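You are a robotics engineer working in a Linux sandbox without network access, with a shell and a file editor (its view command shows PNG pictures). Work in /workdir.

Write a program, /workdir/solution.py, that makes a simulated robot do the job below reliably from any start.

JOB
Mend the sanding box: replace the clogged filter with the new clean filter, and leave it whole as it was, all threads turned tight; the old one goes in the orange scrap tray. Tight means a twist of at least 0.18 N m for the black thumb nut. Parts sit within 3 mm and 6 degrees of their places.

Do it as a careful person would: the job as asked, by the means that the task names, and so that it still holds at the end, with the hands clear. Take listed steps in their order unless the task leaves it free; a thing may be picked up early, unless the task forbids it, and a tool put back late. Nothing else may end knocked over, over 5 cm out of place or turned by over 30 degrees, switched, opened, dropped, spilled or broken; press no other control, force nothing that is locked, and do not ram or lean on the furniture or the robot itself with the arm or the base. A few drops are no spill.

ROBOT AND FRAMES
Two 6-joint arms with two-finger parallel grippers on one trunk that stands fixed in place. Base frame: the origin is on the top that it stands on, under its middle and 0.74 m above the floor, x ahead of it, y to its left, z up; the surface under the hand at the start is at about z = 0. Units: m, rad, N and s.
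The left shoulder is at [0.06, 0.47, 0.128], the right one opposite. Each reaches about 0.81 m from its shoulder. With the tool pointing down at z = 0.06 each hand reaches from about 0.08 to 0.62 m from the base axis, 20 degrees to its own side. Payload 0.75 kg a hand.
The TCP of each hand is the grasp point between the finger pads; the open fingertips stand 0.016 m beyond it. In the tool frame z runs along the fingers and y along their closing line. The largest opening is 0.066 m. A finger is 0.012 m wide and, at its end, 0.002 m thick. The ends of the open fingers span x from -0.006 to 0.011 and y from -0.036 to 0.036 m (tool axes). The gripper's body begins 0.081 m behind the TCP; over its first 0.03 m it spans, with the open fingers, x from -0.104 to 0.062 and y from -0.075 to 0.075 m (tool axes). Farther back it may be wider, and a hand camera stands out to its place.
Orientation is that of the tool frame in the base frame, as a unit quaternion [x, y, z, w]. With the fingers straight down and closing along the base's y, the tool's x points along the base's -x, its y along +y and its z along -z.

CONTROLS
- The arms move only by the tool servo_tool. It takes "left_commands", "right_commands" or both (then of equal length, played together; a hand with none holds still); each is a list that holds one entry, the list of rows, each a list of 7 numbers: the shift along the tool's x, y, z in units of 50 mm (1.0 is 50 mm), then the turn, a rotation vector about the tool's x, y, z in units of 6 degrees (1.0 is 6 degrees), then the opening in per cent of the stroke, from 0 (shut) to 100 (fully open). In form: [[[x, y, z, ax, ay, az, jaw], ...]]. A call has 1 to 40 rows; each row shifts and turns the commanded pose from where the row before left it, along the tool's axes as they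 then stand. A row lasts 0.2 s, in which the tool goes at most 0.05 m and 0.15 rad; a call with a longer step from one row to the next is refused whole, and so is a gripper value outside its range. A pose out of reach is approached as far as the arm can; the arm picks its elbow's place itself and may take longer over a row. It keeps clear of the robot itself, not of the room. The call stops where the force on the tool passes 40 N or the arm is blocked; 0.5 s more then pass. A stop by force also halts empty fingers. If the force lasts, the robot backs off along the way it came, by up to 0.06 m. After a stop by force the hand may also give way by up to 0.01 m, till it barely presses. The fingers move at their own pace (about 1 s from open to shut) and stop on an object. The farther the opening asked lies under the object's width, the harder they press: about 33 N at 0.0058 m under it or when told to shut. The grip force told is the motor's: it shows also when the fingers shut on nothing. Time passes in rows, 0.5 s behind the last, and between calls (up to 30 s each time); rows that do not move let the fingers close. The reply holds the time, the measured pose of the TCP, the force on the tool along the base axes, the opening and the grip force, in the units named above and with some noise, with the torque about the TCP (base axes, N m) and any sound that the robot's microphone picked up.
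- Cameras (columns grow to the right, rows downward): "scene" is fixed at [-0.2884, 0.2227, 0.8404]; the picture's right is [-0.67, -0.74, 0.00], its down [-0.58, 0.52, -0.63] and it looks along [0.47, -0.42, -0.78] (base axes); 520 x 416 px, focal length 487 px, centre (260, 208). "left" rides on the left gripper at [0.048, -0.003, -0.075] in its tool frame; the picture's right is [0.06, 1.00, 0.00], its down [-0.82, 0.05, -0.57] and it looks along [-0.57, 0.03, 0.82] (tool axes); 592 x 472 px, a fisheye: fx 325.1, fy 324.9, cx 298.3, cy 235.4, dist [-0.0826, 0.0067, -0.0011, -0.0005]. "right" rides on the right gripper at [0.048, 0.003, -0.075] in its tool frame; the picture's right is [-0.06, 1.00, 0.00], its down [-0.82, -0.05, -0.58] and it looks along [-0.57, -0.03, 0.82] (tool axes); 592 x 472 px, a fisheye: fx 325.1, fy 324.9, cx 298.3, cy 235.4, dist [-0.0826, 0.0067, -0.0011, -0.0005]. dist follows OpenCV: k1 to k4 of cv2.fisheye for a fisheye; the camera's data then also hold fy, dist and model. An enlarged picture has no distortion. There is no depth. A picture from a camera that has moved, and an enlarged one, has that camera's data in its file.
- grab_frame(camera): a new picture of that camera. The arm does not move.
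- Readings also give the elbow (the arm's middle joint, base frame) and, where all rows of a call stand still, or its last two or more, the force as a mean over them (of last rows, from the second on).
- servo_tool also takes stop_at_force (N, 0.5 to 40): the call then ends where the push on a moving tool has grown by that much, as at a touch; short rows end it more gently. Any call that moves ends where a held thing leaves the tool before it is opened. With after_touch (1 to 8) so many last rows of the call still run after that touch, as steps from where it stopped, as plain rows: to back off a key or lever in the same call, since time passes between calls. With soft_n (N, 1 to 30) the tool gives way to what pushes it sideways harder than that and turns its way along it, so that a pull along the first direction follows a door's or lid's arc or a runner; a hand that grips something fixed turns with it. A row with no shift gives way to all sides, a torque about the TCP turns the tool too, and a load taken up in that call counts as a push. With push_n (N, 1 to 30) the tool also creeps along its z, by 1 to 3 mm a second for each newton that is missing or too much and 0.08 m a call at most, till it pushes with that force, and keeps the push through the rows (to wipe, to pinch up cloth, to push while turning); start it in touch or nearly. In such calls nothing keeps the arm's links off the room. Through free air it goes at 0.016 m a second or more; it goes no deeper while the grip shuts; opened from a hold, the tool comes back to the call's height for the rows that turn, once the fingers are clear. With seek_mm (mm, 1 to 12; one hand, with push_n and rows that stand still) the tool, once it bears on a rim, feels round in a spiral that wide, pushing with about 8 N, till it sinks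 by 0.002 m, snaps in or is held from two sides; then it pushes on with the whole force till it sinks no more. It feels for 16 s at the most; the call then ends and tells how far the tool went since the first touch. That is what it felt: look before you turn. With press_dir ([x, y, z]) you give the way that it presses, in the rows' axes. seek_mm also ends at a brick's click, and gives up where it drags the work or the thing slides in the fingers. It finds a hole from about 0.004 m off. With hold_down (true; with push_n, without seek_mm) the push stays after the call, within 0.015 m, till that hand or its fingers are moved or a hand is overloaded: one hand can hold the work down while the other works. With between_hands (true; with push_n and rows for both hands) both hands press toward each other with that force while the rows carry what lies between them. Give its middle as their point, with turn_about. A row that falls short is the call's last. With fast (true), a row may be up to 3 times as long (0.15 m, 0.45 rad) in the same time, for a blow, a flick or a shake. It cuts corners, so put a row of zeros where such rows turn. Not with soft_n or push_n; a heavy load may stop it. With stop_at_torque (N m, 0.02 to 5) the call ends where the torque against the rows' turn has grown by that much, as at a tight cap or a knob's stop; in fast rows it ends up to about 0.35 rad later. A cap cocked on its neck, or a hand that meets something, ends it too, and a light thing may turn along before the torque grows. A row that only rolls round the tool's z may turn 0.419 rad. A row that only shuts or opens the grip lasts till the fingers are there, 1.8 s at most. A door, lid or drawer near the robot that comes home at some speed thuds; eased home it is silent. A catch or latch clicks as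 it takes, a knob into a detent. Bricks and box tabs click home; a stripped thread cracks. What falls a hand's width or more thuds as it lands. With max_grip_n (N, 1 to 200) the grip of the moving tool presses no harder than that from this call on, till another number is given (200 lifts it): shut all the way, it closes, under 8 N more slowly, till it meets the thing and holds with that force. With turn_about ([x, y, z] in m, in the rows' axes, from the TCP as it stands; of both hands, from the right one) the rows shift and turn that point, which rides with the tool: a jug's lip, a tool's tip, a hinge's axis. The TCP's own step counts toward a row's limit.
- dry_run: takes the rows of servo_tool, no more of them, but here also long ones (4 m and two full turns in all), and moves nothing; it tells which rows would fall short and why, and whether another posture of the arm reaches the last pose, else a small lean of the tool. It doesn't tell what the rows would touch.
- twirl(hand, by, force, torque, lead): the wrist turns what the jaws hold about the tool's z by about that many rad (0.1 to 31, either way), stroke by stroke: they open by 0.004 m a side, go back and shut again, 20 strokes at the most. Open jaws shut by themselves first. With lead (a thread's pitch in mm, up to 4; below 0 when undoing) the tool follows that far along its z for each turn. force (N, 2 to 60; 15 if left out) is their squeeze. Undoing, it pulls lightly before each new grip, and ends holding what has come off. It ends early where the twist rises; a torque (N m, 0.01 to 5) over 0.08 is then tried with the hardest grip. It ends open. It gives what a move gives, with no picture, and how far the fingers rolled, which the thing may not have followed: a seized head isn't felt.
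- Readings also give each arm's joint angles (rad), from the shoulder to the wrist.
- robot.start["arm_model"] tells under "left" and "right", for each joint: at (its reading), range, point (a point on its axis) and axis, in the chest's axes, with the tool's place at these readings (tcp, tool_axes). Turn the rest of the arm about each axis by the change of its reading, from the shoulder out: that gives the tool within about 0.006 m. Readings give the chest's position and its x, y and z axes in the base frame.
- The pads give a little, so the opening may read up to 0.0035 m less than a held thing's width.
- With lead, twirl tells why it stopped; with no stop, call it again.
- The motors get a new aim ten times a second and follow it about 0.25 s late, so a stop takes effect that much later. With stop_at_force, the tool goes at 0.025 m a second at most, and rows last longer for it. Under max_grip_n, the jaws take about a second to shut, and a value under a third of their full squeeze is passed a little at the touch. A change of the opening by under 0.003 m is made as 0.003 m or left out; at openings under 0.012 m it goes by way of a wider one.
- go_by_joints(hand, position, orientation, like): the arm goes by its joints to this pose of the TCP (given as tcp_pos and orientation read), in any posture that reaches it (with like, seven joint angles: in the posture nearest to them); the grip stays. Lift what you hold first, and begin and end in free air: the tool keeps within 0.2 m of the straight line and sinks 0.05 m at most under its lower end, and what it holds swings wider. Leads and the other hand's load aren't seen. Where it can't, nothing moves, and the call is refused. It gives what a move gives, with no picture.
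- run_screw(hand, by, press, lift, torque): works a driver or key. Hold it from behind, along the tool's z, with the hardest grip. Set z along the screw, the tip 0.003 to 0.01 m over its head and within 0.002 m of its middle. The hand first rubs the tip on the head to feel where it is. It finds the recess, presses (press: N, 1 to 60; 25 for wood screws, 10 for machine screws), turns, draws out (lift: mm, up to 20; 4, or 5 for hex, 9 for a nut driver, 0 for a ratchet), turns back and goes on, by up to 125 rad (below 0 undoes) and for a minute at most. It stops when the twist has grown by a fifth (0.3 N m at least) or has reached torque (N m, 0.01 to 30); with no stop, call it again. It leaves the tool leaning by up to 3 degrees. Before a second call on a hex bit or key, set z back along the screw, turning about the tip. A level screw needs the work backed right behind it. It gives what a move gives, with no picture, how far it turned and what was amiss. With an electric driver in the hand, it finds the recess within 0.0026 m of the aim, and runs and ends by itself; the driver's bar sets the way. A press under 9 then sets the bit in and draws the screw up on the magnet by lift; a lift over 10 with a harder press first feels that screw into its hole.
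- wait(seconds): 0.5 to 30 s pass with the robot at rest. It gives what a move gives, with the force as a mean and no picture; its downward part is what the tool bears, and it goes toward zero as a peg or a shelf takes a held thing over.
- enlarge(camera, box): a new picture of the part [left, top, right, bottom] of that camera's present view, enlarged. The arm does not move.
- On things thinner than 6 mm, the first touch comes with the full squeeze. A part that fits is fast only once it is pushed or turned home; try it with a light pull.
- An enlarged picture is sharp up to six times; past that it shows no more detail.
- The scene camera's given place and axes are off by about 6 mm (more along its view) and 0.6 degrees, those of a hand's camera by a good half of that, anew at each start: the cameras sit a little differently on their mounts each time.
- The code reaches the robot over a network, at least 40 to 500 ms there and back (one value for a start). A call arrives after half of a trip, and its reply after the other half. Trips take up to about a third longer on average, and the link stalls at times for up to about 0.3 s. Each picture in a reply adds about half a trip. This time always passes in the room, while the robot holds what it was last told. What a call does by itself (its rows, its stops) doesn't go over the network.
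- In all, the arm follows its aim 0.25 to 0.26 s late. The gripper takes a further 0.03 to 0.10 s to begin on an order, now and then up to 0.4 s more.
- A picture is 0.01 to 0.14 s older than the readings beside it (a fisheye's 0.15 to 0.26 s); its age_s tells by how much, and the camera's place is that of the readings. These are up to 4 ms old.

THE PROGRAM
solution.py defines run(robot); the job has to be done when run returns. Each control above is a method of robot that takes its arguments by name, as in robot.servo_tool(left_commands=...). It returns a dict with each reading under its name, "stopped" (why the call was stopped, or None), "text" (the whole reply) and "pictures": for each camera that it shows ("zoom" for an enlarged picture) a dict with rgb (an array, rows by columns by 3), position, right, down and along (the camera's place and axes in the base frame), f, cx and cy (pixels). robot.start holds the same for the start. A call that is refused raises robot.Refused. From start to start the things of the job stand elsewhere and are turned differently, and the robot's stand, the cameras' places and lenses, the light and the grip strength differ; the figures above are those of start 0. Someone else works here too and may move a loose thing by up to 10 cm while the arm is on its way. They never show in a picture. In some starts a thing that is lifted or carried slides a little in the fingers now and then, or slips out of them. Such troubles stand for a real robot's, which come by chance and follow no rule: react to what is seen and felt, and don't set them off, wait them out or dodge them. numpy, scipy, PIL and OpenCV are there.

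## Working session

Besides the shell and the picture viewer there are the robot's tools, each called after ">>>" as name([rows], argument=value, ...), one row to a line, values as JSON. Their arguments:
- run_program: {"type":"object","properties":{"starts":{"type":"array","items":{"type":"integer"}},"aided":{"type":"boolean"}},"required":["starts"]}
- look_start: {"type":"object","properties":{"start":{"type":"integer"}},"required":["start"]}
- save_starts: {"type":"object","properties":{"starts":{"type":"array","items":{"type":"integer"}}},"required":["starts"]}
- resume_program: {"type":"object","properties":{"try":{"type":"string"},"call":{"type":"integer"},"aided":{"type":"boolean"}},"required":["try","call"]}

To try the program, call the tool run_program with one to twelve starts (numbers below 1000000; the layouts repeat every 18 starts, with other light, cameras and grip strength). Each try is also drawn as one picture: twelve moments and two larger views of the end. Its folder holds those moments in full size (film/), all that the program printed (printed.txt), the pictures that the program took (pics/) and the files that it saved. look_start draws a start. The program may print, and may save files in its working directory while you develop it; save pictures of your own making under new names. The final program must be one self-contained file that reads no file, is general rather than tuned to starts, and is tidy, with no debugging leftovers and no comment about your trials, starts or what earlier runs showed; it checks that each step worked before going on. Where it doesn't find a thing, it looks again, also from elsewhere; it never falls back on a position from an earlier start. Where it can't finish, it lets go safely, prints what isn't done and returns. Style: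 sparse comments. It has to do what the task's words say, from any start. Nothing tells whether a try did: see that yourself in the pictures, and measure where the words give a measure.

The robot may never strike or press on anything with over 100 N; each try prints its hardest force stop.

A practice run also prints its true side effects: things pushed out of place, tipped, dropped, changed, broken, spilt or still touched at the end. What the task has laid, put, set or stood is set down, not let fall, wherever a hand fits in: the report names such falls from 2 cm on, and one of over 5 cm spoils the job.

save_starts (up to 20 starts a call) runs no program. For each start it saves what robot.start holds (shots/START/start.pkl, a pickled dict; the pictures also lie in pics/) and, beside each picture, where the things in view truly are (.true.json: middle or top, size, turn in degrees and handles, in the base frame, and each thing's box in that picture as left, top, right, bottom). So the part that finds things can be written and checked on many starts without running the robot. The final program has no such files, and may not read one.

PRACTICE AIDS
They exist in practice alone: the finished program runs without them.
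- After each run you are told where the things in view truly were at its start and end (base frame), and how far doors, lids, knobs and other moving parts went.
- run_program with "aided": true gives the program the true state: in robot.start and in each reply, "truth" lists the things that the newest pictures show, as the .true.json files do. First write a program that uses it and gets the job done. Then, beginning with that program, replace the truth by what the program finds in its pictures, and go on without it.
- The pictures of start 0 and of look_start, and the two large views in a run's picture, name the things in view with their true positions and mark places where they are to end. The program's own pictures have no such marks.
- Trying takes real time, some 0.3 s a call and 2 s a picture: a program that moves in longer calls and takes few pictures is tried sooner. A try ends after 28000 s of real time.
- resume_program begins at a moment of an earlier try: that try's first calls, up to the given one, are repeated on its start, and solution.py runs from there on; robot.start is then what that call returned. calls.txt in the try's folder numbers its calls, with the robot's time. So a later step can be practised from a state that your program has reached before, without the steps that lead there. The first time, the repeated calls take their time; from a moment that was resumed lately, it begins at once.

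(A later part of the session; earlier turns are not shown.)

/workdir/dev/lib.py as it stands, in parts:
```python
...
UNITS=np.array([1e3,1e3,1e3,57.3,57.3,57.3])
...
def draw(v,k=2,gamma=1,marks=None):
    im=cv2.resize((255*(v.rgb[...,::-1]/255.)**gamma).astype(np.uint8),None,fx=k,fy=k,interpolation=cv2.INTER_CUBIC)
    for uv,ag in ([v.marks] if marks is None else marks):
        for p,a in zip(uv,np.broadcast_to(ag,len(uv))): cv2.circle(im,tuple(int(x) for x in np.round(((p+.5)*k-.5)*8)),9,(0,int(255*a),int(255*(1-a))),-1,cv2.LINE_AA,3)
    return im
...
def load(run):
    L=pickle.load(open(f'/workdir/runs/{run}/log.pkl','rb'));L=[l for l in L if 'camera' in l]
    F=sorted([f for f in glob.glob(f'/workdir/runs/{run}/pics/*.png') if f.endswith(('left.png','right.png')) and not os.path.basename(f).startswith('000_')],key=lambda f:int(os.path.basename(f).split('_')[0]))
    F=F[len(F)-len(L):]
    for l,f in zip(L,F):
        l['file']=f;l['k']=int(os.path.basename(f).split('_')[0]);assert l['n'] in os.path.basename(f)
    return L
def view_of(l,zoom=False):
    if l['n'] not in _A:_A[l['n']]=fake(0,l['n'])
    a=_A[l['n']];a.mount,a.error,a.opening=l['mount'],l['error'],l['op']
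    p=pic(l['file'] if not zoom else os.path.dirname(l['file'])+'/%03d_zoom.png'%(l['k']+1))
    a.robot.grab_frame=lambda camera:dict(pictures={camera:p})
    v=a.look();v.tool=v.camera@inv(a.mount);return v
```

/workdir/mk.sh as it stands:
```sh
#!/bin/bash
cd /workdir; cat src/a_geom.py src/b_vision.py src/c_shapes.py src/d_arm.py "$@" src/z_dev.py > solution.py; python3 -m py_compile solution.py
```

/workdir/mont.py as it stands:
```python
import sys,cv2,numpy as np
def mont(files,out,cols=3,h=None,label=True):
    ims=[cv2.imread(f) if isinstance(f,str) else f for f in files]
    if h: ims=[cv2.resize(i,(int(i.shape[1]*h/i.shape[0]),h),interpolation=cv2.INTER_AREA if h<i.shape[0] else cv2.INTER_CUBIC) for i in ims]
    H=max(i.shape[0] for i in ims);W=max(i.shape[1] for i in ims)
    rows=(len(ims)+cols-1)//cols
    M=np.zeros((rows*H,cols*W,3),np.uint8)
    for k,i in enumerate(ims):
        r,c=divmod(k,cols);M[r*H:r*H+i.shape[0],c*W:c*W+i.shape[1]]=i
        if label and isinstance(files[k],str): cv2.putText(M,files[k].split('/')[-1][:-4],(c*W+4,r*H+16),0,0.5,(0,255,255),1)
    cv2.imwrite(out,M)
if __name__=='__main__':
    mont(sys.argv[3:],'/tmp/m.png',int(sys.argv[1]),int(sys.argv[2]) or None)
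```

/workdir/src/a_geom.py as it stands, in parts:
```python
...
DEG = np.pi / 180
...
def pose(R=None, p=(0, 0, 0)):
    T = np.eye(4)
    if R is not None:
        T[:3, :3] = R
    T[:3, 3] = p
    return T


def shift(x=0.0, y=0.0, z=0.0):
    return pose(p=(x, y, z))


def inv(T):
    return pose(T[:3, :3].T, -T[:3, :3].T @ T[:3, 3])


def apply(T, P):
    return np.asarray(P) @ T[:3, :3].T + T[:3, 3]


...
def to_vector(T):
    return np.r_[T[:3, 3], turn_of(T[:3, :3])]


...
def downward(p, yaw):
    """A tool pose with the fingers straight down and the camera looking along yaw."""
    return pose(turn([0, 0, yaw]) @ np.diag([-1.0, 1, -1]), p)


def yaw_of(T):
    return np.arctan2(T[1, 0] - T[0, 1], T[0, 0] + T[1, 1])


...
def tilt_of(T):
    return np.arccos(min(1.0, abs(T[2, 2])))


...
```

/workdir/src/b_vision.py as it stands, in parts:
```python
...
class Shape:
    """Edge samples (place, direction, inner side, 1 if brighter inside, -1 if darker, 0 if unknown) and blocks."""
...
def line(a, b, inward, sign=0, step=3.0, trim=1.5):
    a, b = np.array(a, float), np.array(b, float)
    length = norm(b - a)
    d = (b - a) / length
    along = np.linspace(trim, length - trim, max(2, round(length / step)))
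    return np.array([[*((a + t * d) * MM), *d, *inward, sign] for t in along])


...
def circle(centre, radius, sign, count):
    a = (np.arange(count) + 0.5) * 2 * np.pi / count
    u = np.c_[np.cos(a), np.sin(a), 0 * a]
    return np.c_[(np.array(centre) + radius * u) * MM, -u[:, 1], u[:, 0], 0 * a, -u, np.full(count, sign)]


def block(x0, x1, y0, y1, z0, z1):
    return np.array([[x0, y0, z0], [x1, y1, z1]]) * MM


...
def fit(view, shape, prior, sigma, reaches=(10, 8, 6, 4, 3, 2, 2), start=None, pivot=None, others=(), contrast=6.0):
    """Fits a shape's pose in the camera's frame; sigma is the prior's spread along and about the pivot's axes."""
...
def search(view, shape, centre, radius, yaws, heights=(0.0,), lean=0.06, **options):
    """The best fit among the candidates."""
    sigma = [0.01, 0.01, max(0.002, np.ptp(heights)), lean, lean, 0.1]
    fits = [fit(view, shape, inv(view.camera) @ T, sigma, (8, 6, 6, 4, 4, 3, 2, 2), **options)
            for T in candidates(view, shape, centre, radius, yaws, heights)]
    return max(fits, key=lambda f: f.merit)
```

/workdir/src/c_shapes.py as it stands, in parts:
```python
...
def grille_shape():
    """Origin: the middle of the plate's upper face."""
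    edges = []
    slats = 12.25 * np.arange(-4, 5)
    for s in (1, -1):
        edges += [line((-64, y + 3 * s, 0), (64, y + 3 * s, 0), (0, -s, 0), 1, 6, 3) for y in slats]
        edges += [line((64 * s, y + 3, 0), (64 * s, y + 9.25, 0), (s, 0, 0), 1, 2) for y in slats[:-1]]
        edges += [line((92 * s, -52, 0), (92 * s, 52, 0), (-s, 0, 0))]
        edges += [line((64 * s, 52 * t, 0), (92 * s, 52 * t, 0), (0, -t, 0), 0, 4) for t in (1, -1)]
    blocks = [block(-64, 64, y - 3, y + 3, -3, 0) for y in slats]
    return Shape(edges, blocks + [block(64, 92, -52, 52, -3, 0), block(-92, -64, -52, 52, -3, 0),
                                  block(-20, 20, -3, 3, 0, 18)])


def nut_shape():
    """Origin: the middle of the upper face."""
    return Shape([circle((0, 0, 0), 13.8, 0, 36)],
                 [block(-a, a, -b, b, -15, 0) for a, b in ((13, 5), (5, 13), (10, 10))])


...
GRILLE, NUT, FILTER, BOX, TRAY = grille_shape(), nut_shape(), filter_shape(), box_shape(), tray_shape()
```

View /tmp/m.png

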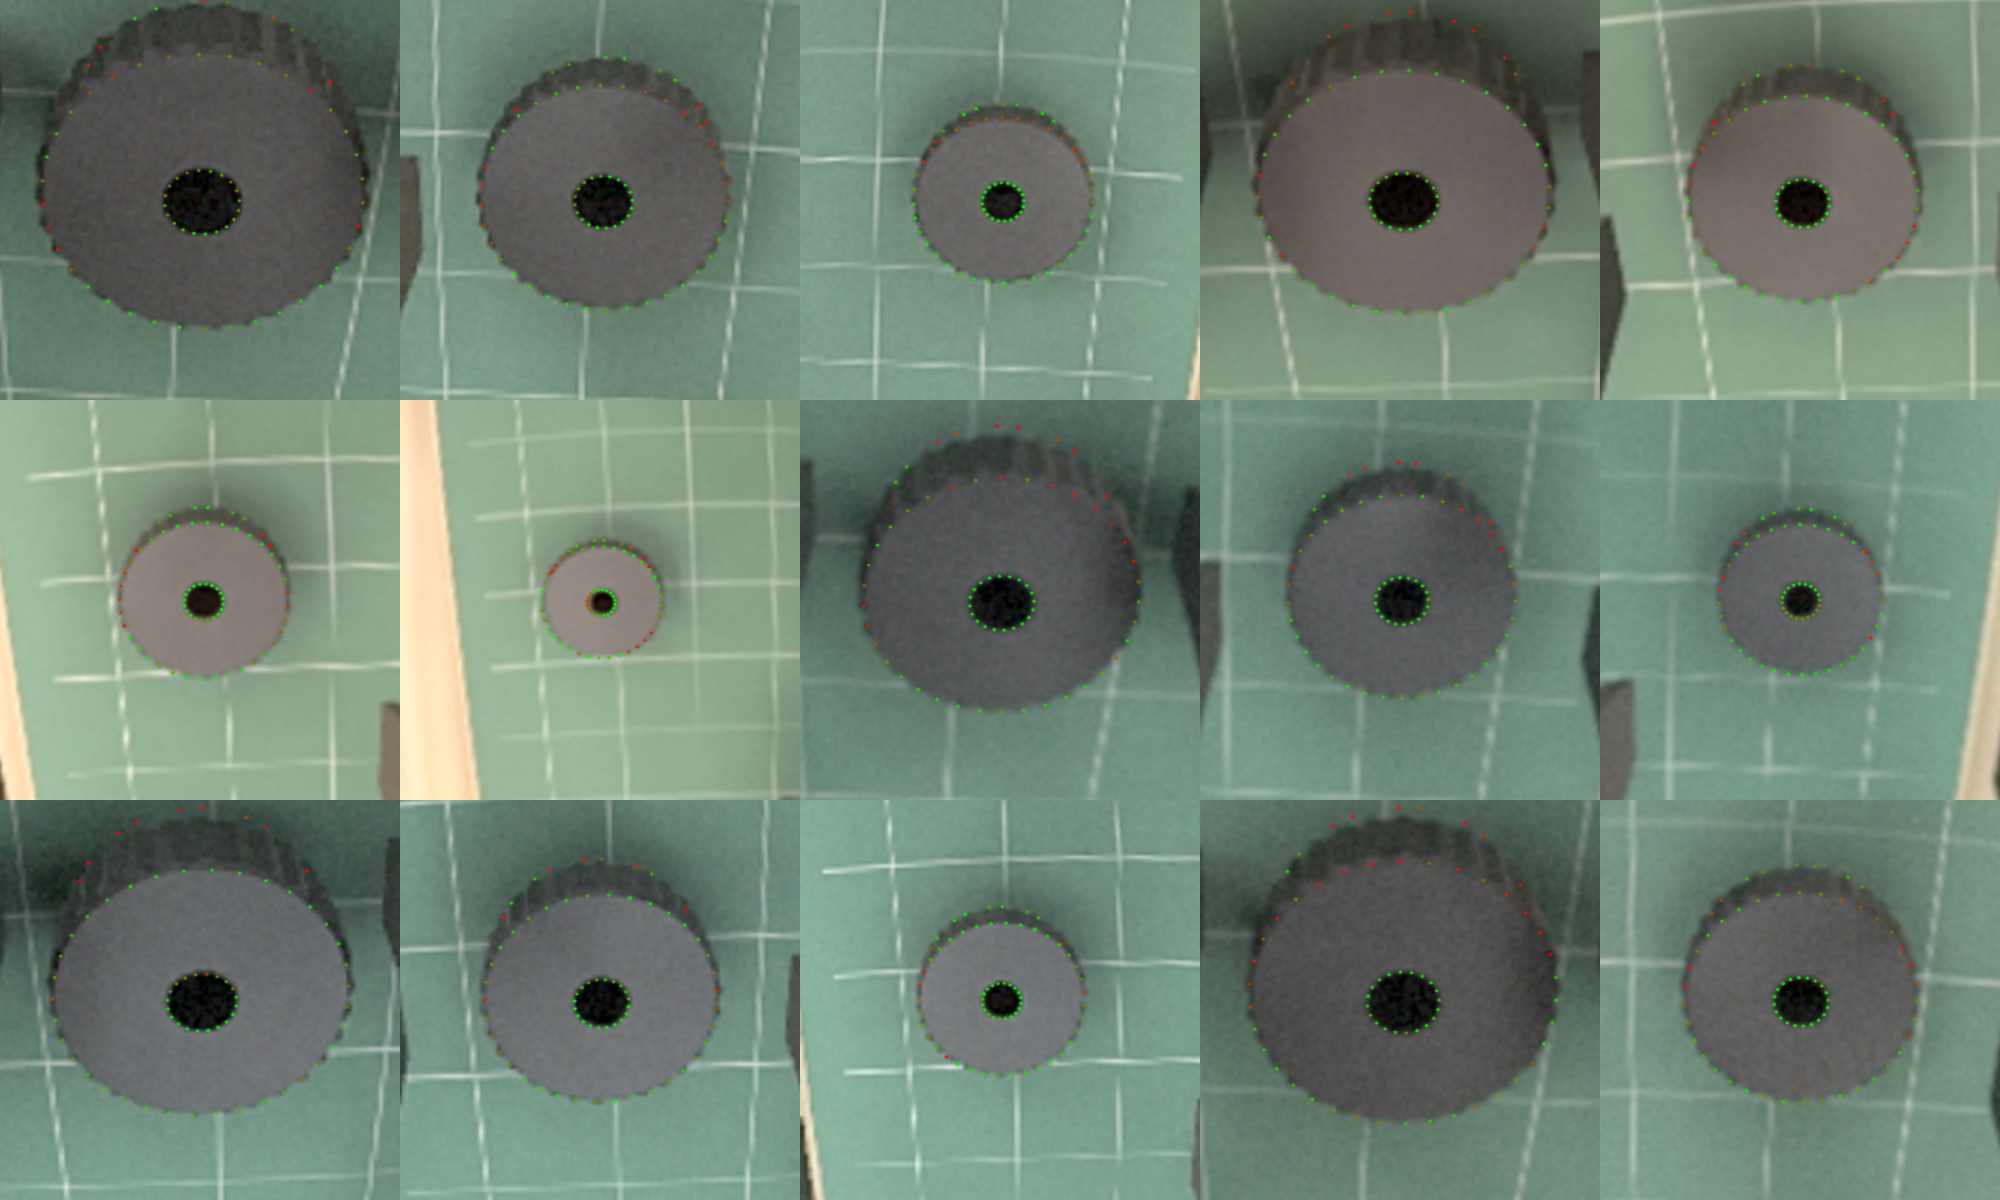

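```bash
cd /workdir; cat > /tmp/t.py <<'E'
exec(open('/workdir/dev/lib.py').read())
def fn(g):
    rt,rh,rb,h=g
    return Shape([circle((0,0,0),rt,0,48),circle((0,0,0),rh,-1,24),circle((0,0,-h),rb,-1,48)],[block(-a,a,-b,b,-12,0) for a,b in ((13,5),(5,13),(10,10))])
S=fn([13.6,3.17,13.7,12])
ims=[]
for run,sets in (('009_start0',[(-1,[17,30,37,53],[141,146,150,153]),(1,[205,209,213,218],[289,294,297,300])]),('009_start1',[(-1,[17,23,34,44],[135,141,144,147]),(1,[191,198,210,216],[300,305,308,312])]),('009_start7',[(-1,[16,18,22,28],[109,115,118,121]),(1,[169,172,176,180],[248,253,257,260])])):
    L={l['k']:l for l in load(run)};W=pickle.load(open(f'runs/{run}/state.pkl','rb'))['W']
    for s,ks,zs in sets:
        for k in ks+zs:
            v=view_of(L[k]);g=fit(v,GRILLE,inv(v.camera)@W,[.005]*3+[.03]*3)
            P=g.T@shift(s*.078,0,.015 if k in ks else .02)
            if k in zs[1:]:P=pose(g.T[:3,:3],apply(inv(L[k]['mount']),[0,0,.0065]))
            best=lambda v,r:max((fit(v,S,P@shift(x,y,z),[.004,.004,.005,.002,.002,.002],r,contrast=3/(v.f[0]/325)**.5) for x in(-.002,0,.002) for y in (0,) for z in (-.002,0,.002)),key=lambda f:f.merit)
            f=best(v,(6,4,3,2,2));o=[run[4:],k,round(f.share,2),f.count,(inv(g.T)@f.T)[:3,3]*1e3]
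            if k in zs:
                z=view_of(L[k],True);z.c+=.5*z.f/325;P=f.T;fz=best(z,(10,6,4,3,2));o+=['zoom',round(fz.share,2),(inv(g.T)@fz.T)[:3,3]*1e3,'hand',(L[k]['mount']@f.T)[:3,3]*1e3,(L[k]['mount']@fz.T)[:3,3]*1e3]
                if k==zs[-1]:fit(z,S,fz.T,[.004,.004,.005,.002,.002,.002],(2,),contrast=2);ims.append(draw(z,1,.6))
            print(*o)
cv2.imwrite('/tmp/m.png',np.vstack([np.hstack(ims[:3]),np.hstack(ims[3:])]))
E
python3 /tmp/t.py 2>&1 | grep -v Warn
```

```text
start0 17 0.6 93 [-78.1   -0.1   15.66]
start0 30 0.54 92 [-78.84  -0.06  16.74]
start0 37 0.47 92 [-78.     0.06  15.16]
start0 53 0.58 93 [-77.91  -0.28  15.15]
start0 141 0.48 92 [-79.21  -0.39  22.91] zoom 0.35 [-76.92  -0.05  21.65] hand [ 2.46 -1.12  3.33] [ 0.18 -0.78  4.62]
start0 146 0.57 73 [-77.74   0.23  23.2 ] zoom 0.38 [-77.66   0.28  23.2 ] hand [-1.36 -0.04  3.71] [-1.44 -0.    3.71]
start0 150 0.62 74 [-77.04   0.47  30.65] zoom 0.37 [-76.94   0.63  30.51] hand [-1.36  0.04  3.78] [-1.46  0.2   3.92]
start0 153 0.55 72 [-76.25   0.62  41.57] zoom 0.42 [-76.41   0.6   41.9 ] hand [-1.38 -0.06  3.63] [-1.23 -0.09  3.3 ]
start0 205 0.69 95 [77.71  0.09 14.78]
start0 209 0.65 94 [77.81  0.09 15.03]
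start0 213 0.59 94 [77.75  0.13 14.95]
start0 218 0.49 94 [76.6  -0.22 17.04]
start0 289 0.63 95 [77.82 -0.18 21.12] zoom 0.46 [78.02  0.91 21.18] hand [-0.15  0.39  6.9 ] [ 0.01 -0.71  6.85]
start0 294 0.65 74 [77.09  0.31 24.  ] zoom 0.41 [77.28  0.19 24.5 ] hand [-0.6  -0.12  7.16] [-0.41 -0.01  6.66]
start0 297 0.68 75 [77.09  0.4  30.  ] zoom 0.41 [77.44  0.25 30.76] hand [-0.74 -0.15  7.37] [-0.38 -0.01  6.6 ]
start0 300 0.72 74 [77.86 -1.17 39.71] zoom 0.4 [78.06 -1.26 40.19] hand [-0.55 -0.13  7.06] [-0.35 -0.04  6.58]
start1 17 0.52 96 [-78.1   -0.15  15.55]
start1 23 0.48 95 [-79.42  -0.27  17.26]
start1 34 0.44 95 [-79.52  -0.33  17.11]
start1 44 0.5 94 [-77.72  -0.26  15.37]
start1 135 0.45 95 [-78.35   0.08  22.1 ] zoom 0.39 [-77.24   0.26  21.24] hand [1.17 0.46 3.62] [0.06 0.64 4.48]
start1 141 0.57 72 [-77.1   -0.34  22.67] zoom 0.41 [-77.24  -0.18  23.06] hand [-0.64  0.18  4.57] [-0.5   0.34  4.17]
start1 144 0.59 72 [-76.68  -0.38  30.11] zoom 0.41 [-77.09  -0.29  30.83] hand [-0.88  0.24  4.8 ] [-0.47  0.33  4.09]
start1 147 0.58 74 [-78.1    1.07  40.73] zoom 0.38 [-78.98   0.99  42.05] hand [-1.19  0.28  5.1 ] [-0.31  0.2   3.77]
start1 191 0.69 95 [77.81  0.06 14.95]
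start1 198 0.63 94 [77.82  0.06 14.95]
start1 210 0.6 94 [77.72  0.03 14.88]
start1 216 0.46 95 [76.86 -0.15 16.76]
start1 300 0.64 94 [78.07  0.13 21.05] zoom 0.48 [77.65  0.42 21.09] hand [0.8  0.52 7.95] [0.38 0.23 7.9 ]
start1 305 0.69 73 [78.05  0.37 23.65] zoom 0.44 [77.98  0.46 23.64] hand [ 0.37 -0.09  7.21] [ 0.3  -0.17  7.22]
start1 308 0.7 73 [78.08  0.61 29.37] zoom 0.43 [78.17  0.67 29.62] hand [ 0.21 -0.08  7.49] [ 0.29 -0.15  7.23]
start1 312 0.73 73 [78.4   0.89 41.05] zoom 0.46 [78.52  0.83 41.38] hand [ 0.23 -0.07  7.44] [ 0.35 -0.01  7.1 ]
start7 16 0.58 95 [-78.47  -0.14  16.17]
start7 18 0.55 94 [-79.15  -0.15  16.9 ]
start7 22 0.45 94 [-77.4    0.07  14.47]
start7 28 0.57 94 [-77.93  -0.26  15.16]
start7 109 0.44 93 [-79.17  -0.12  23.41] zoom 0.37 [-77.56   0.06  21.67] hand [ 1.53 -0.1   3.11] [-0.09  0.09  4.84]
start7 115 0.53 74 [-77.98  -0.3   23.92] zoom 0.38 [-78.04  -0.32  24.25] hand [-0.03  0.13  4.25] [0.03 0.11 3.91]
start7 118 0.59 74 [-77.2   -0.64  30.95] zoom 0.42 [-77.21  -0.62  31.17] hand [-0.2   0.13  4.58] [-0.18  0.15  4.36]
start7 121 0.62 74 [-78.12  -1.61  40.42] zoom 0.41 [-78.26  -1.65  40.85] hand [-0.24  0.12  4.61] [-0.1   0.09  4.17]
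start7 169 0.67 94 [77.89  0.03 15.31]
start7 172 0.64 94 [77.95  0.04 15.36]
start7 176 0.59 94 [77.73  0.2  14.92]
start7 180 0.46 95 [77.23 -0.24 16.33]
start7 248 0.64 94 [78.    0.1  21.02] zoom 0.46 [78.02 -0.23 21.16] hand [0.2  0.04 6.11] [0.22 0.38 5.97]
start7 253 0.69 73 [77.37  0.4  24.86] zoom 0.43 [77.51  0.29 25.38] hand [ 0.09 -0.04  6.37] [0.23 0.07 5.85]
start7 257 0.7 75 [78.23 -0.37 30.53] zoom 0.42 [78.37 -0.37 30.93] hand [-0.19 -0.11  6.75] [-0.05 -0.1   6.35]
start7 260 0.71 74 [78.07  1.19 41.96] zoom 0.42 [78.11  1.21 42.32] hand [-0.01 -0.08  6.52] [ 0.02 -0.1   6.16]
```

View /tmp/m.png

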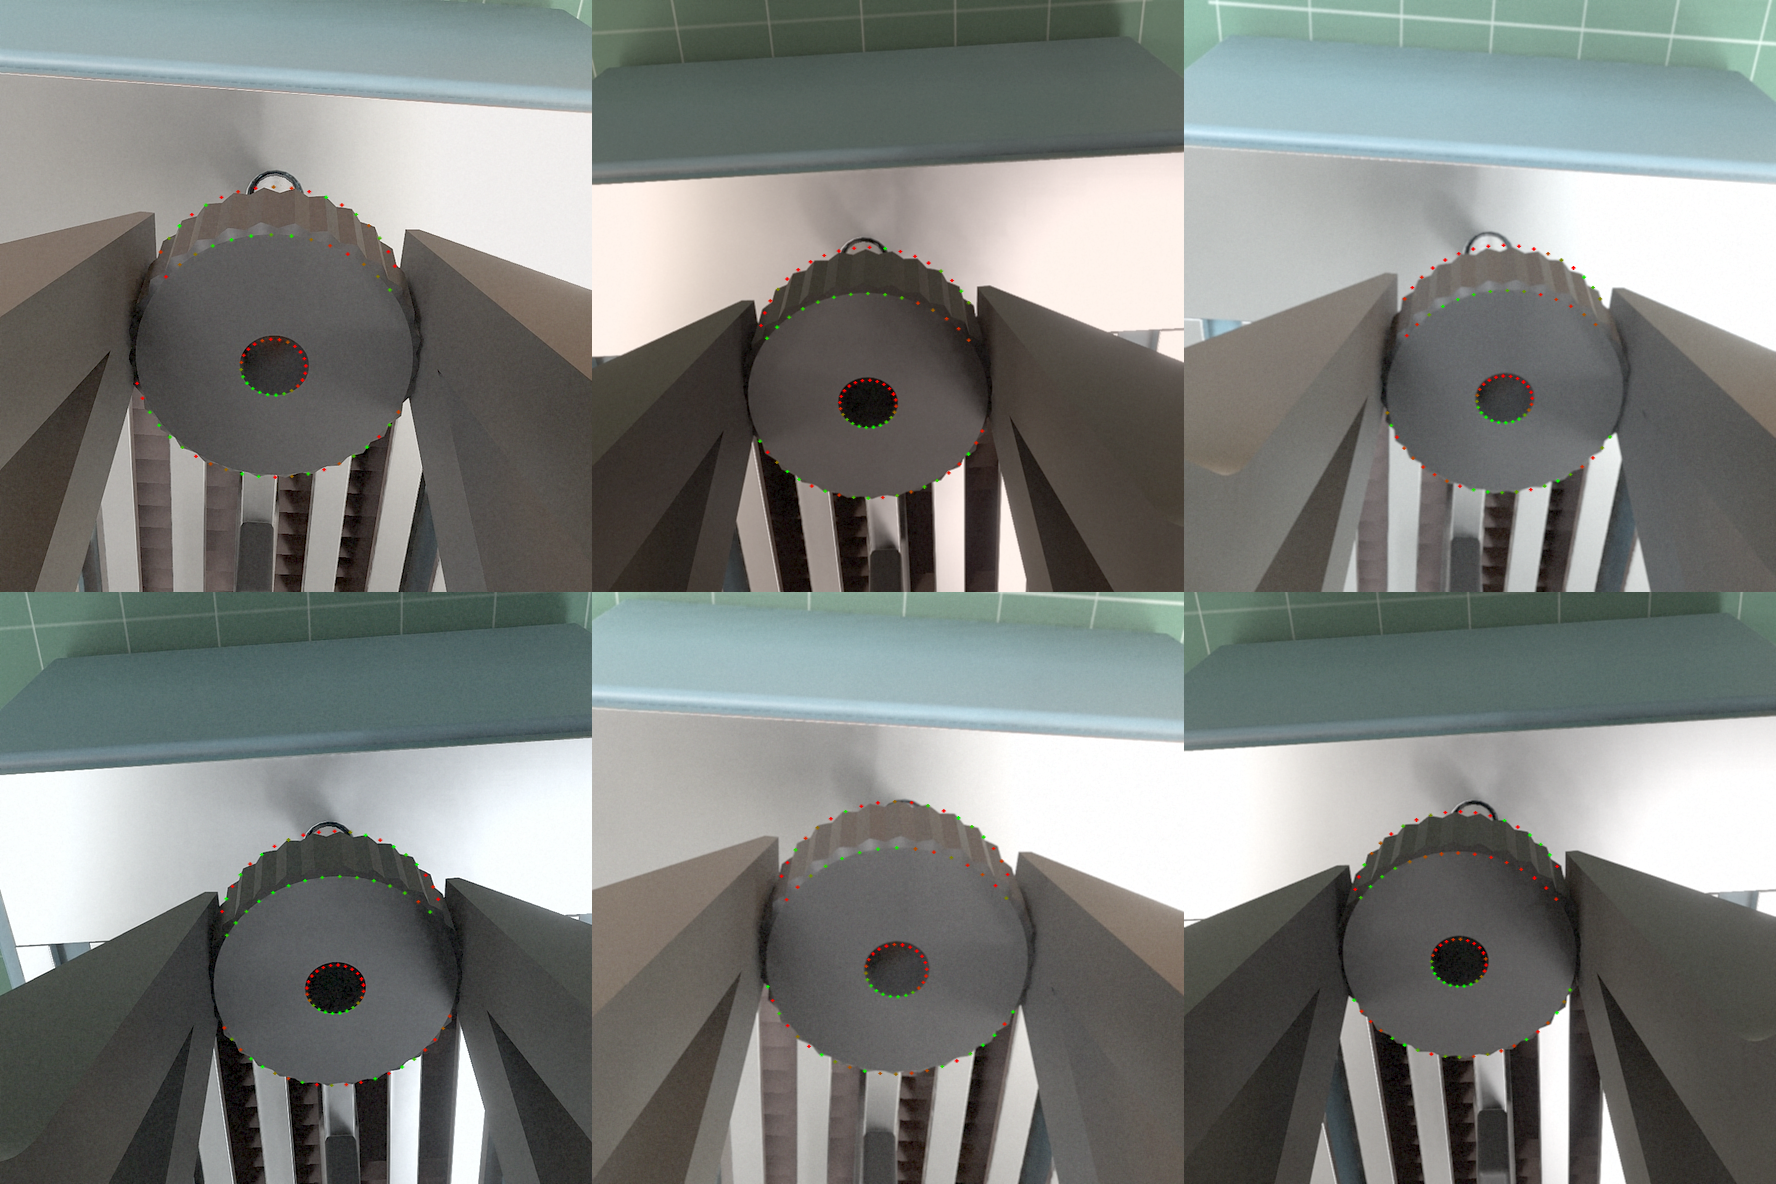

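```bash
cd /workdir; python3 - <<'E'
p='src/c_shapes.py';s=open(p).read()
s=s.replace('''    return Shape([circle((0, 0, 0), 13.8, 0, 36)],
                 [block(-a, a, -b, b, -15, 0) for a, b in ((13, 5), (5, 13), (10, 10))])''','''    return Shape([circle((0, 0, 0), 13.6, 0, 48), circle((0, 0, 0), 3.3, -1, 24), circle((0, 0, -11.4), 13.7, -1, 48)],
                 [block(-a, a, -b, b, -11.4, 0) for a, b in ((13, 5), (5, 13), (10, 10))])''')
s=s.replace('''    blocks = [block(-64, 64, y - 3''','''        edges += [circle((78 * s, 0, 0), 3.7, 0, 12), line((20 * s, -3, 17.5), (20 * s, 3, 17.5), (-s, 0, 0), 0, 1),
                  line((-20, 3 * s, 17.5), (20, 3 * s, 17.5), (0, -s, 0), 0, 4)]
    blocks = [block(-64, 64, y - 3''').replace("block(-20, 20, -3, 3, 0, 18)","block(-20, 20, -3, 3, 0, 17.5)")
open(p,'w').write(s)
E
cat > /tmp/t.py <<'E'
exec(open('/workdir/dev/lib.py').read())
L={l['k']:l for l in load('009_start0')};st=pickle.load(open('runs/009_start0/state.pkl','rb'));ims=[]
def rep(k,v,f,P):
    T=v.camera@f.T;print(k,round(f.share,2),f.count,(T[:3,3]-P)*1e3,round(yaw_of(T)/DEG,1),round(tilt_of(T)/DEG,1))
import time
for k in (375,377,379,382,438):
    v=view_of(L[k]);P=np.array([.261,.329,.003]);t=time.time()
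    f=search(v,GRILLE,P,.1,np.arange(0,180,4)*DEG,(-.007,0,.007));rep(k,v,f,P);fit(v,GRILLE,f.T,[.001]*3+[.001]*3,(2,))
    if k in(375,379):ims.append(draw(v,1.5))
for k in (355,366):
    v=view_of(L[k]);G=inv(downward([.0038,0,.0195],0))
    f=fit(v,GRILLE,inv(L[k]['mount'])@G,[.005]*3+[.05]*3);print(k,f.share,f.count,to_vector(inv(G)@L[k]['mount']@f.T)*UNITS)
    im=draw(v,1.5);m=cv2.resize(v.free,None,fx=1.5,fy=1.5)==0;im[m]=im[m]//2+np.uint8([90,0,60]);ims.append(im)
for k in (382,384,424,438):
    v=view_of(L[k]);P=np.array([.185,.155,.035])
    f=search(v,TRAY,P,.12,np.arange(0,180,4)*DEG,(-.007,0,.007));rep(k,v,f,P);fit(v,TRAY,f.T,[.001]*3+[.001]*3,(2,))
    if k in(384,):ims.append(draw(v,1.5))
for run,k,P in (('009_start0',450,[.106,-.282,.0305]),('009_start1',482,[.163,-.249,.0305]),('009_start7',421,[.083,-.286,.0305])):
    v=view_of({l['k']:l for l in load(run)}[k]);t=time.time()
    f=search(v,FILTER,[.15,-.28,.0305],.16,np.arange(0,180,4)*DEG,(-.007,0,.007));rep(k,v,f,P);fit(v,FILTER,f.T,[.001]*3+[.001]*3,(2,));print(time.time()-t)
ims.append(draw(v,1.5))
cv2.imwrite('/tmp/m.png',np.vstack([np.hstack(ims[:3]),np.hstack(ims[3:])]))
E
python3 /tmp/t.py 2>&1 | grep -v Warn
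```

```text
375 0.55 287 [0.33 3.49 3.98] 1.3 2.2
377 0.61 331 [0.5  5.31 5.25] 1.5 2.4
379 0.66 478 [0.35 7.95 6.33] 2.1 2.3
382 0.41 278 [-1.59  2.48  6.58] 3.9 6.0
438 0.62 237 [-1.54  0.52 10.11] 2.9 1.2
355 0.6186963954877497 215 [-1.67 -0.01  0.97 -0.52  0.92 -0.11]
366 0.43808504702885176 215 [-2.26 -0.    1.1   0.11  1.59 -0.31]
382 0.83 224 [1.56 0.91 1.92] 0.7 0.4
384 0.78 231 [3.55 7.22 4.35] -0.3 0.5
424 0.41 209 [ -31.19 -102.04   -2.02] 89.8 0.4
438 0.78 222 [2.05 1.59 6.78] 0.7 0.4
450 0.91 317 [-2.16 -1.16  2.56] 81.6 0.5
1.5716195106506348
482 0.93 316 [-7.01  4.76  2.14] 36.6 0.7
1.6088602542877197
421 0.92 244 [-2.57 -1.98  0.9 ] 165.4 0.7
1.4606406688690186
```

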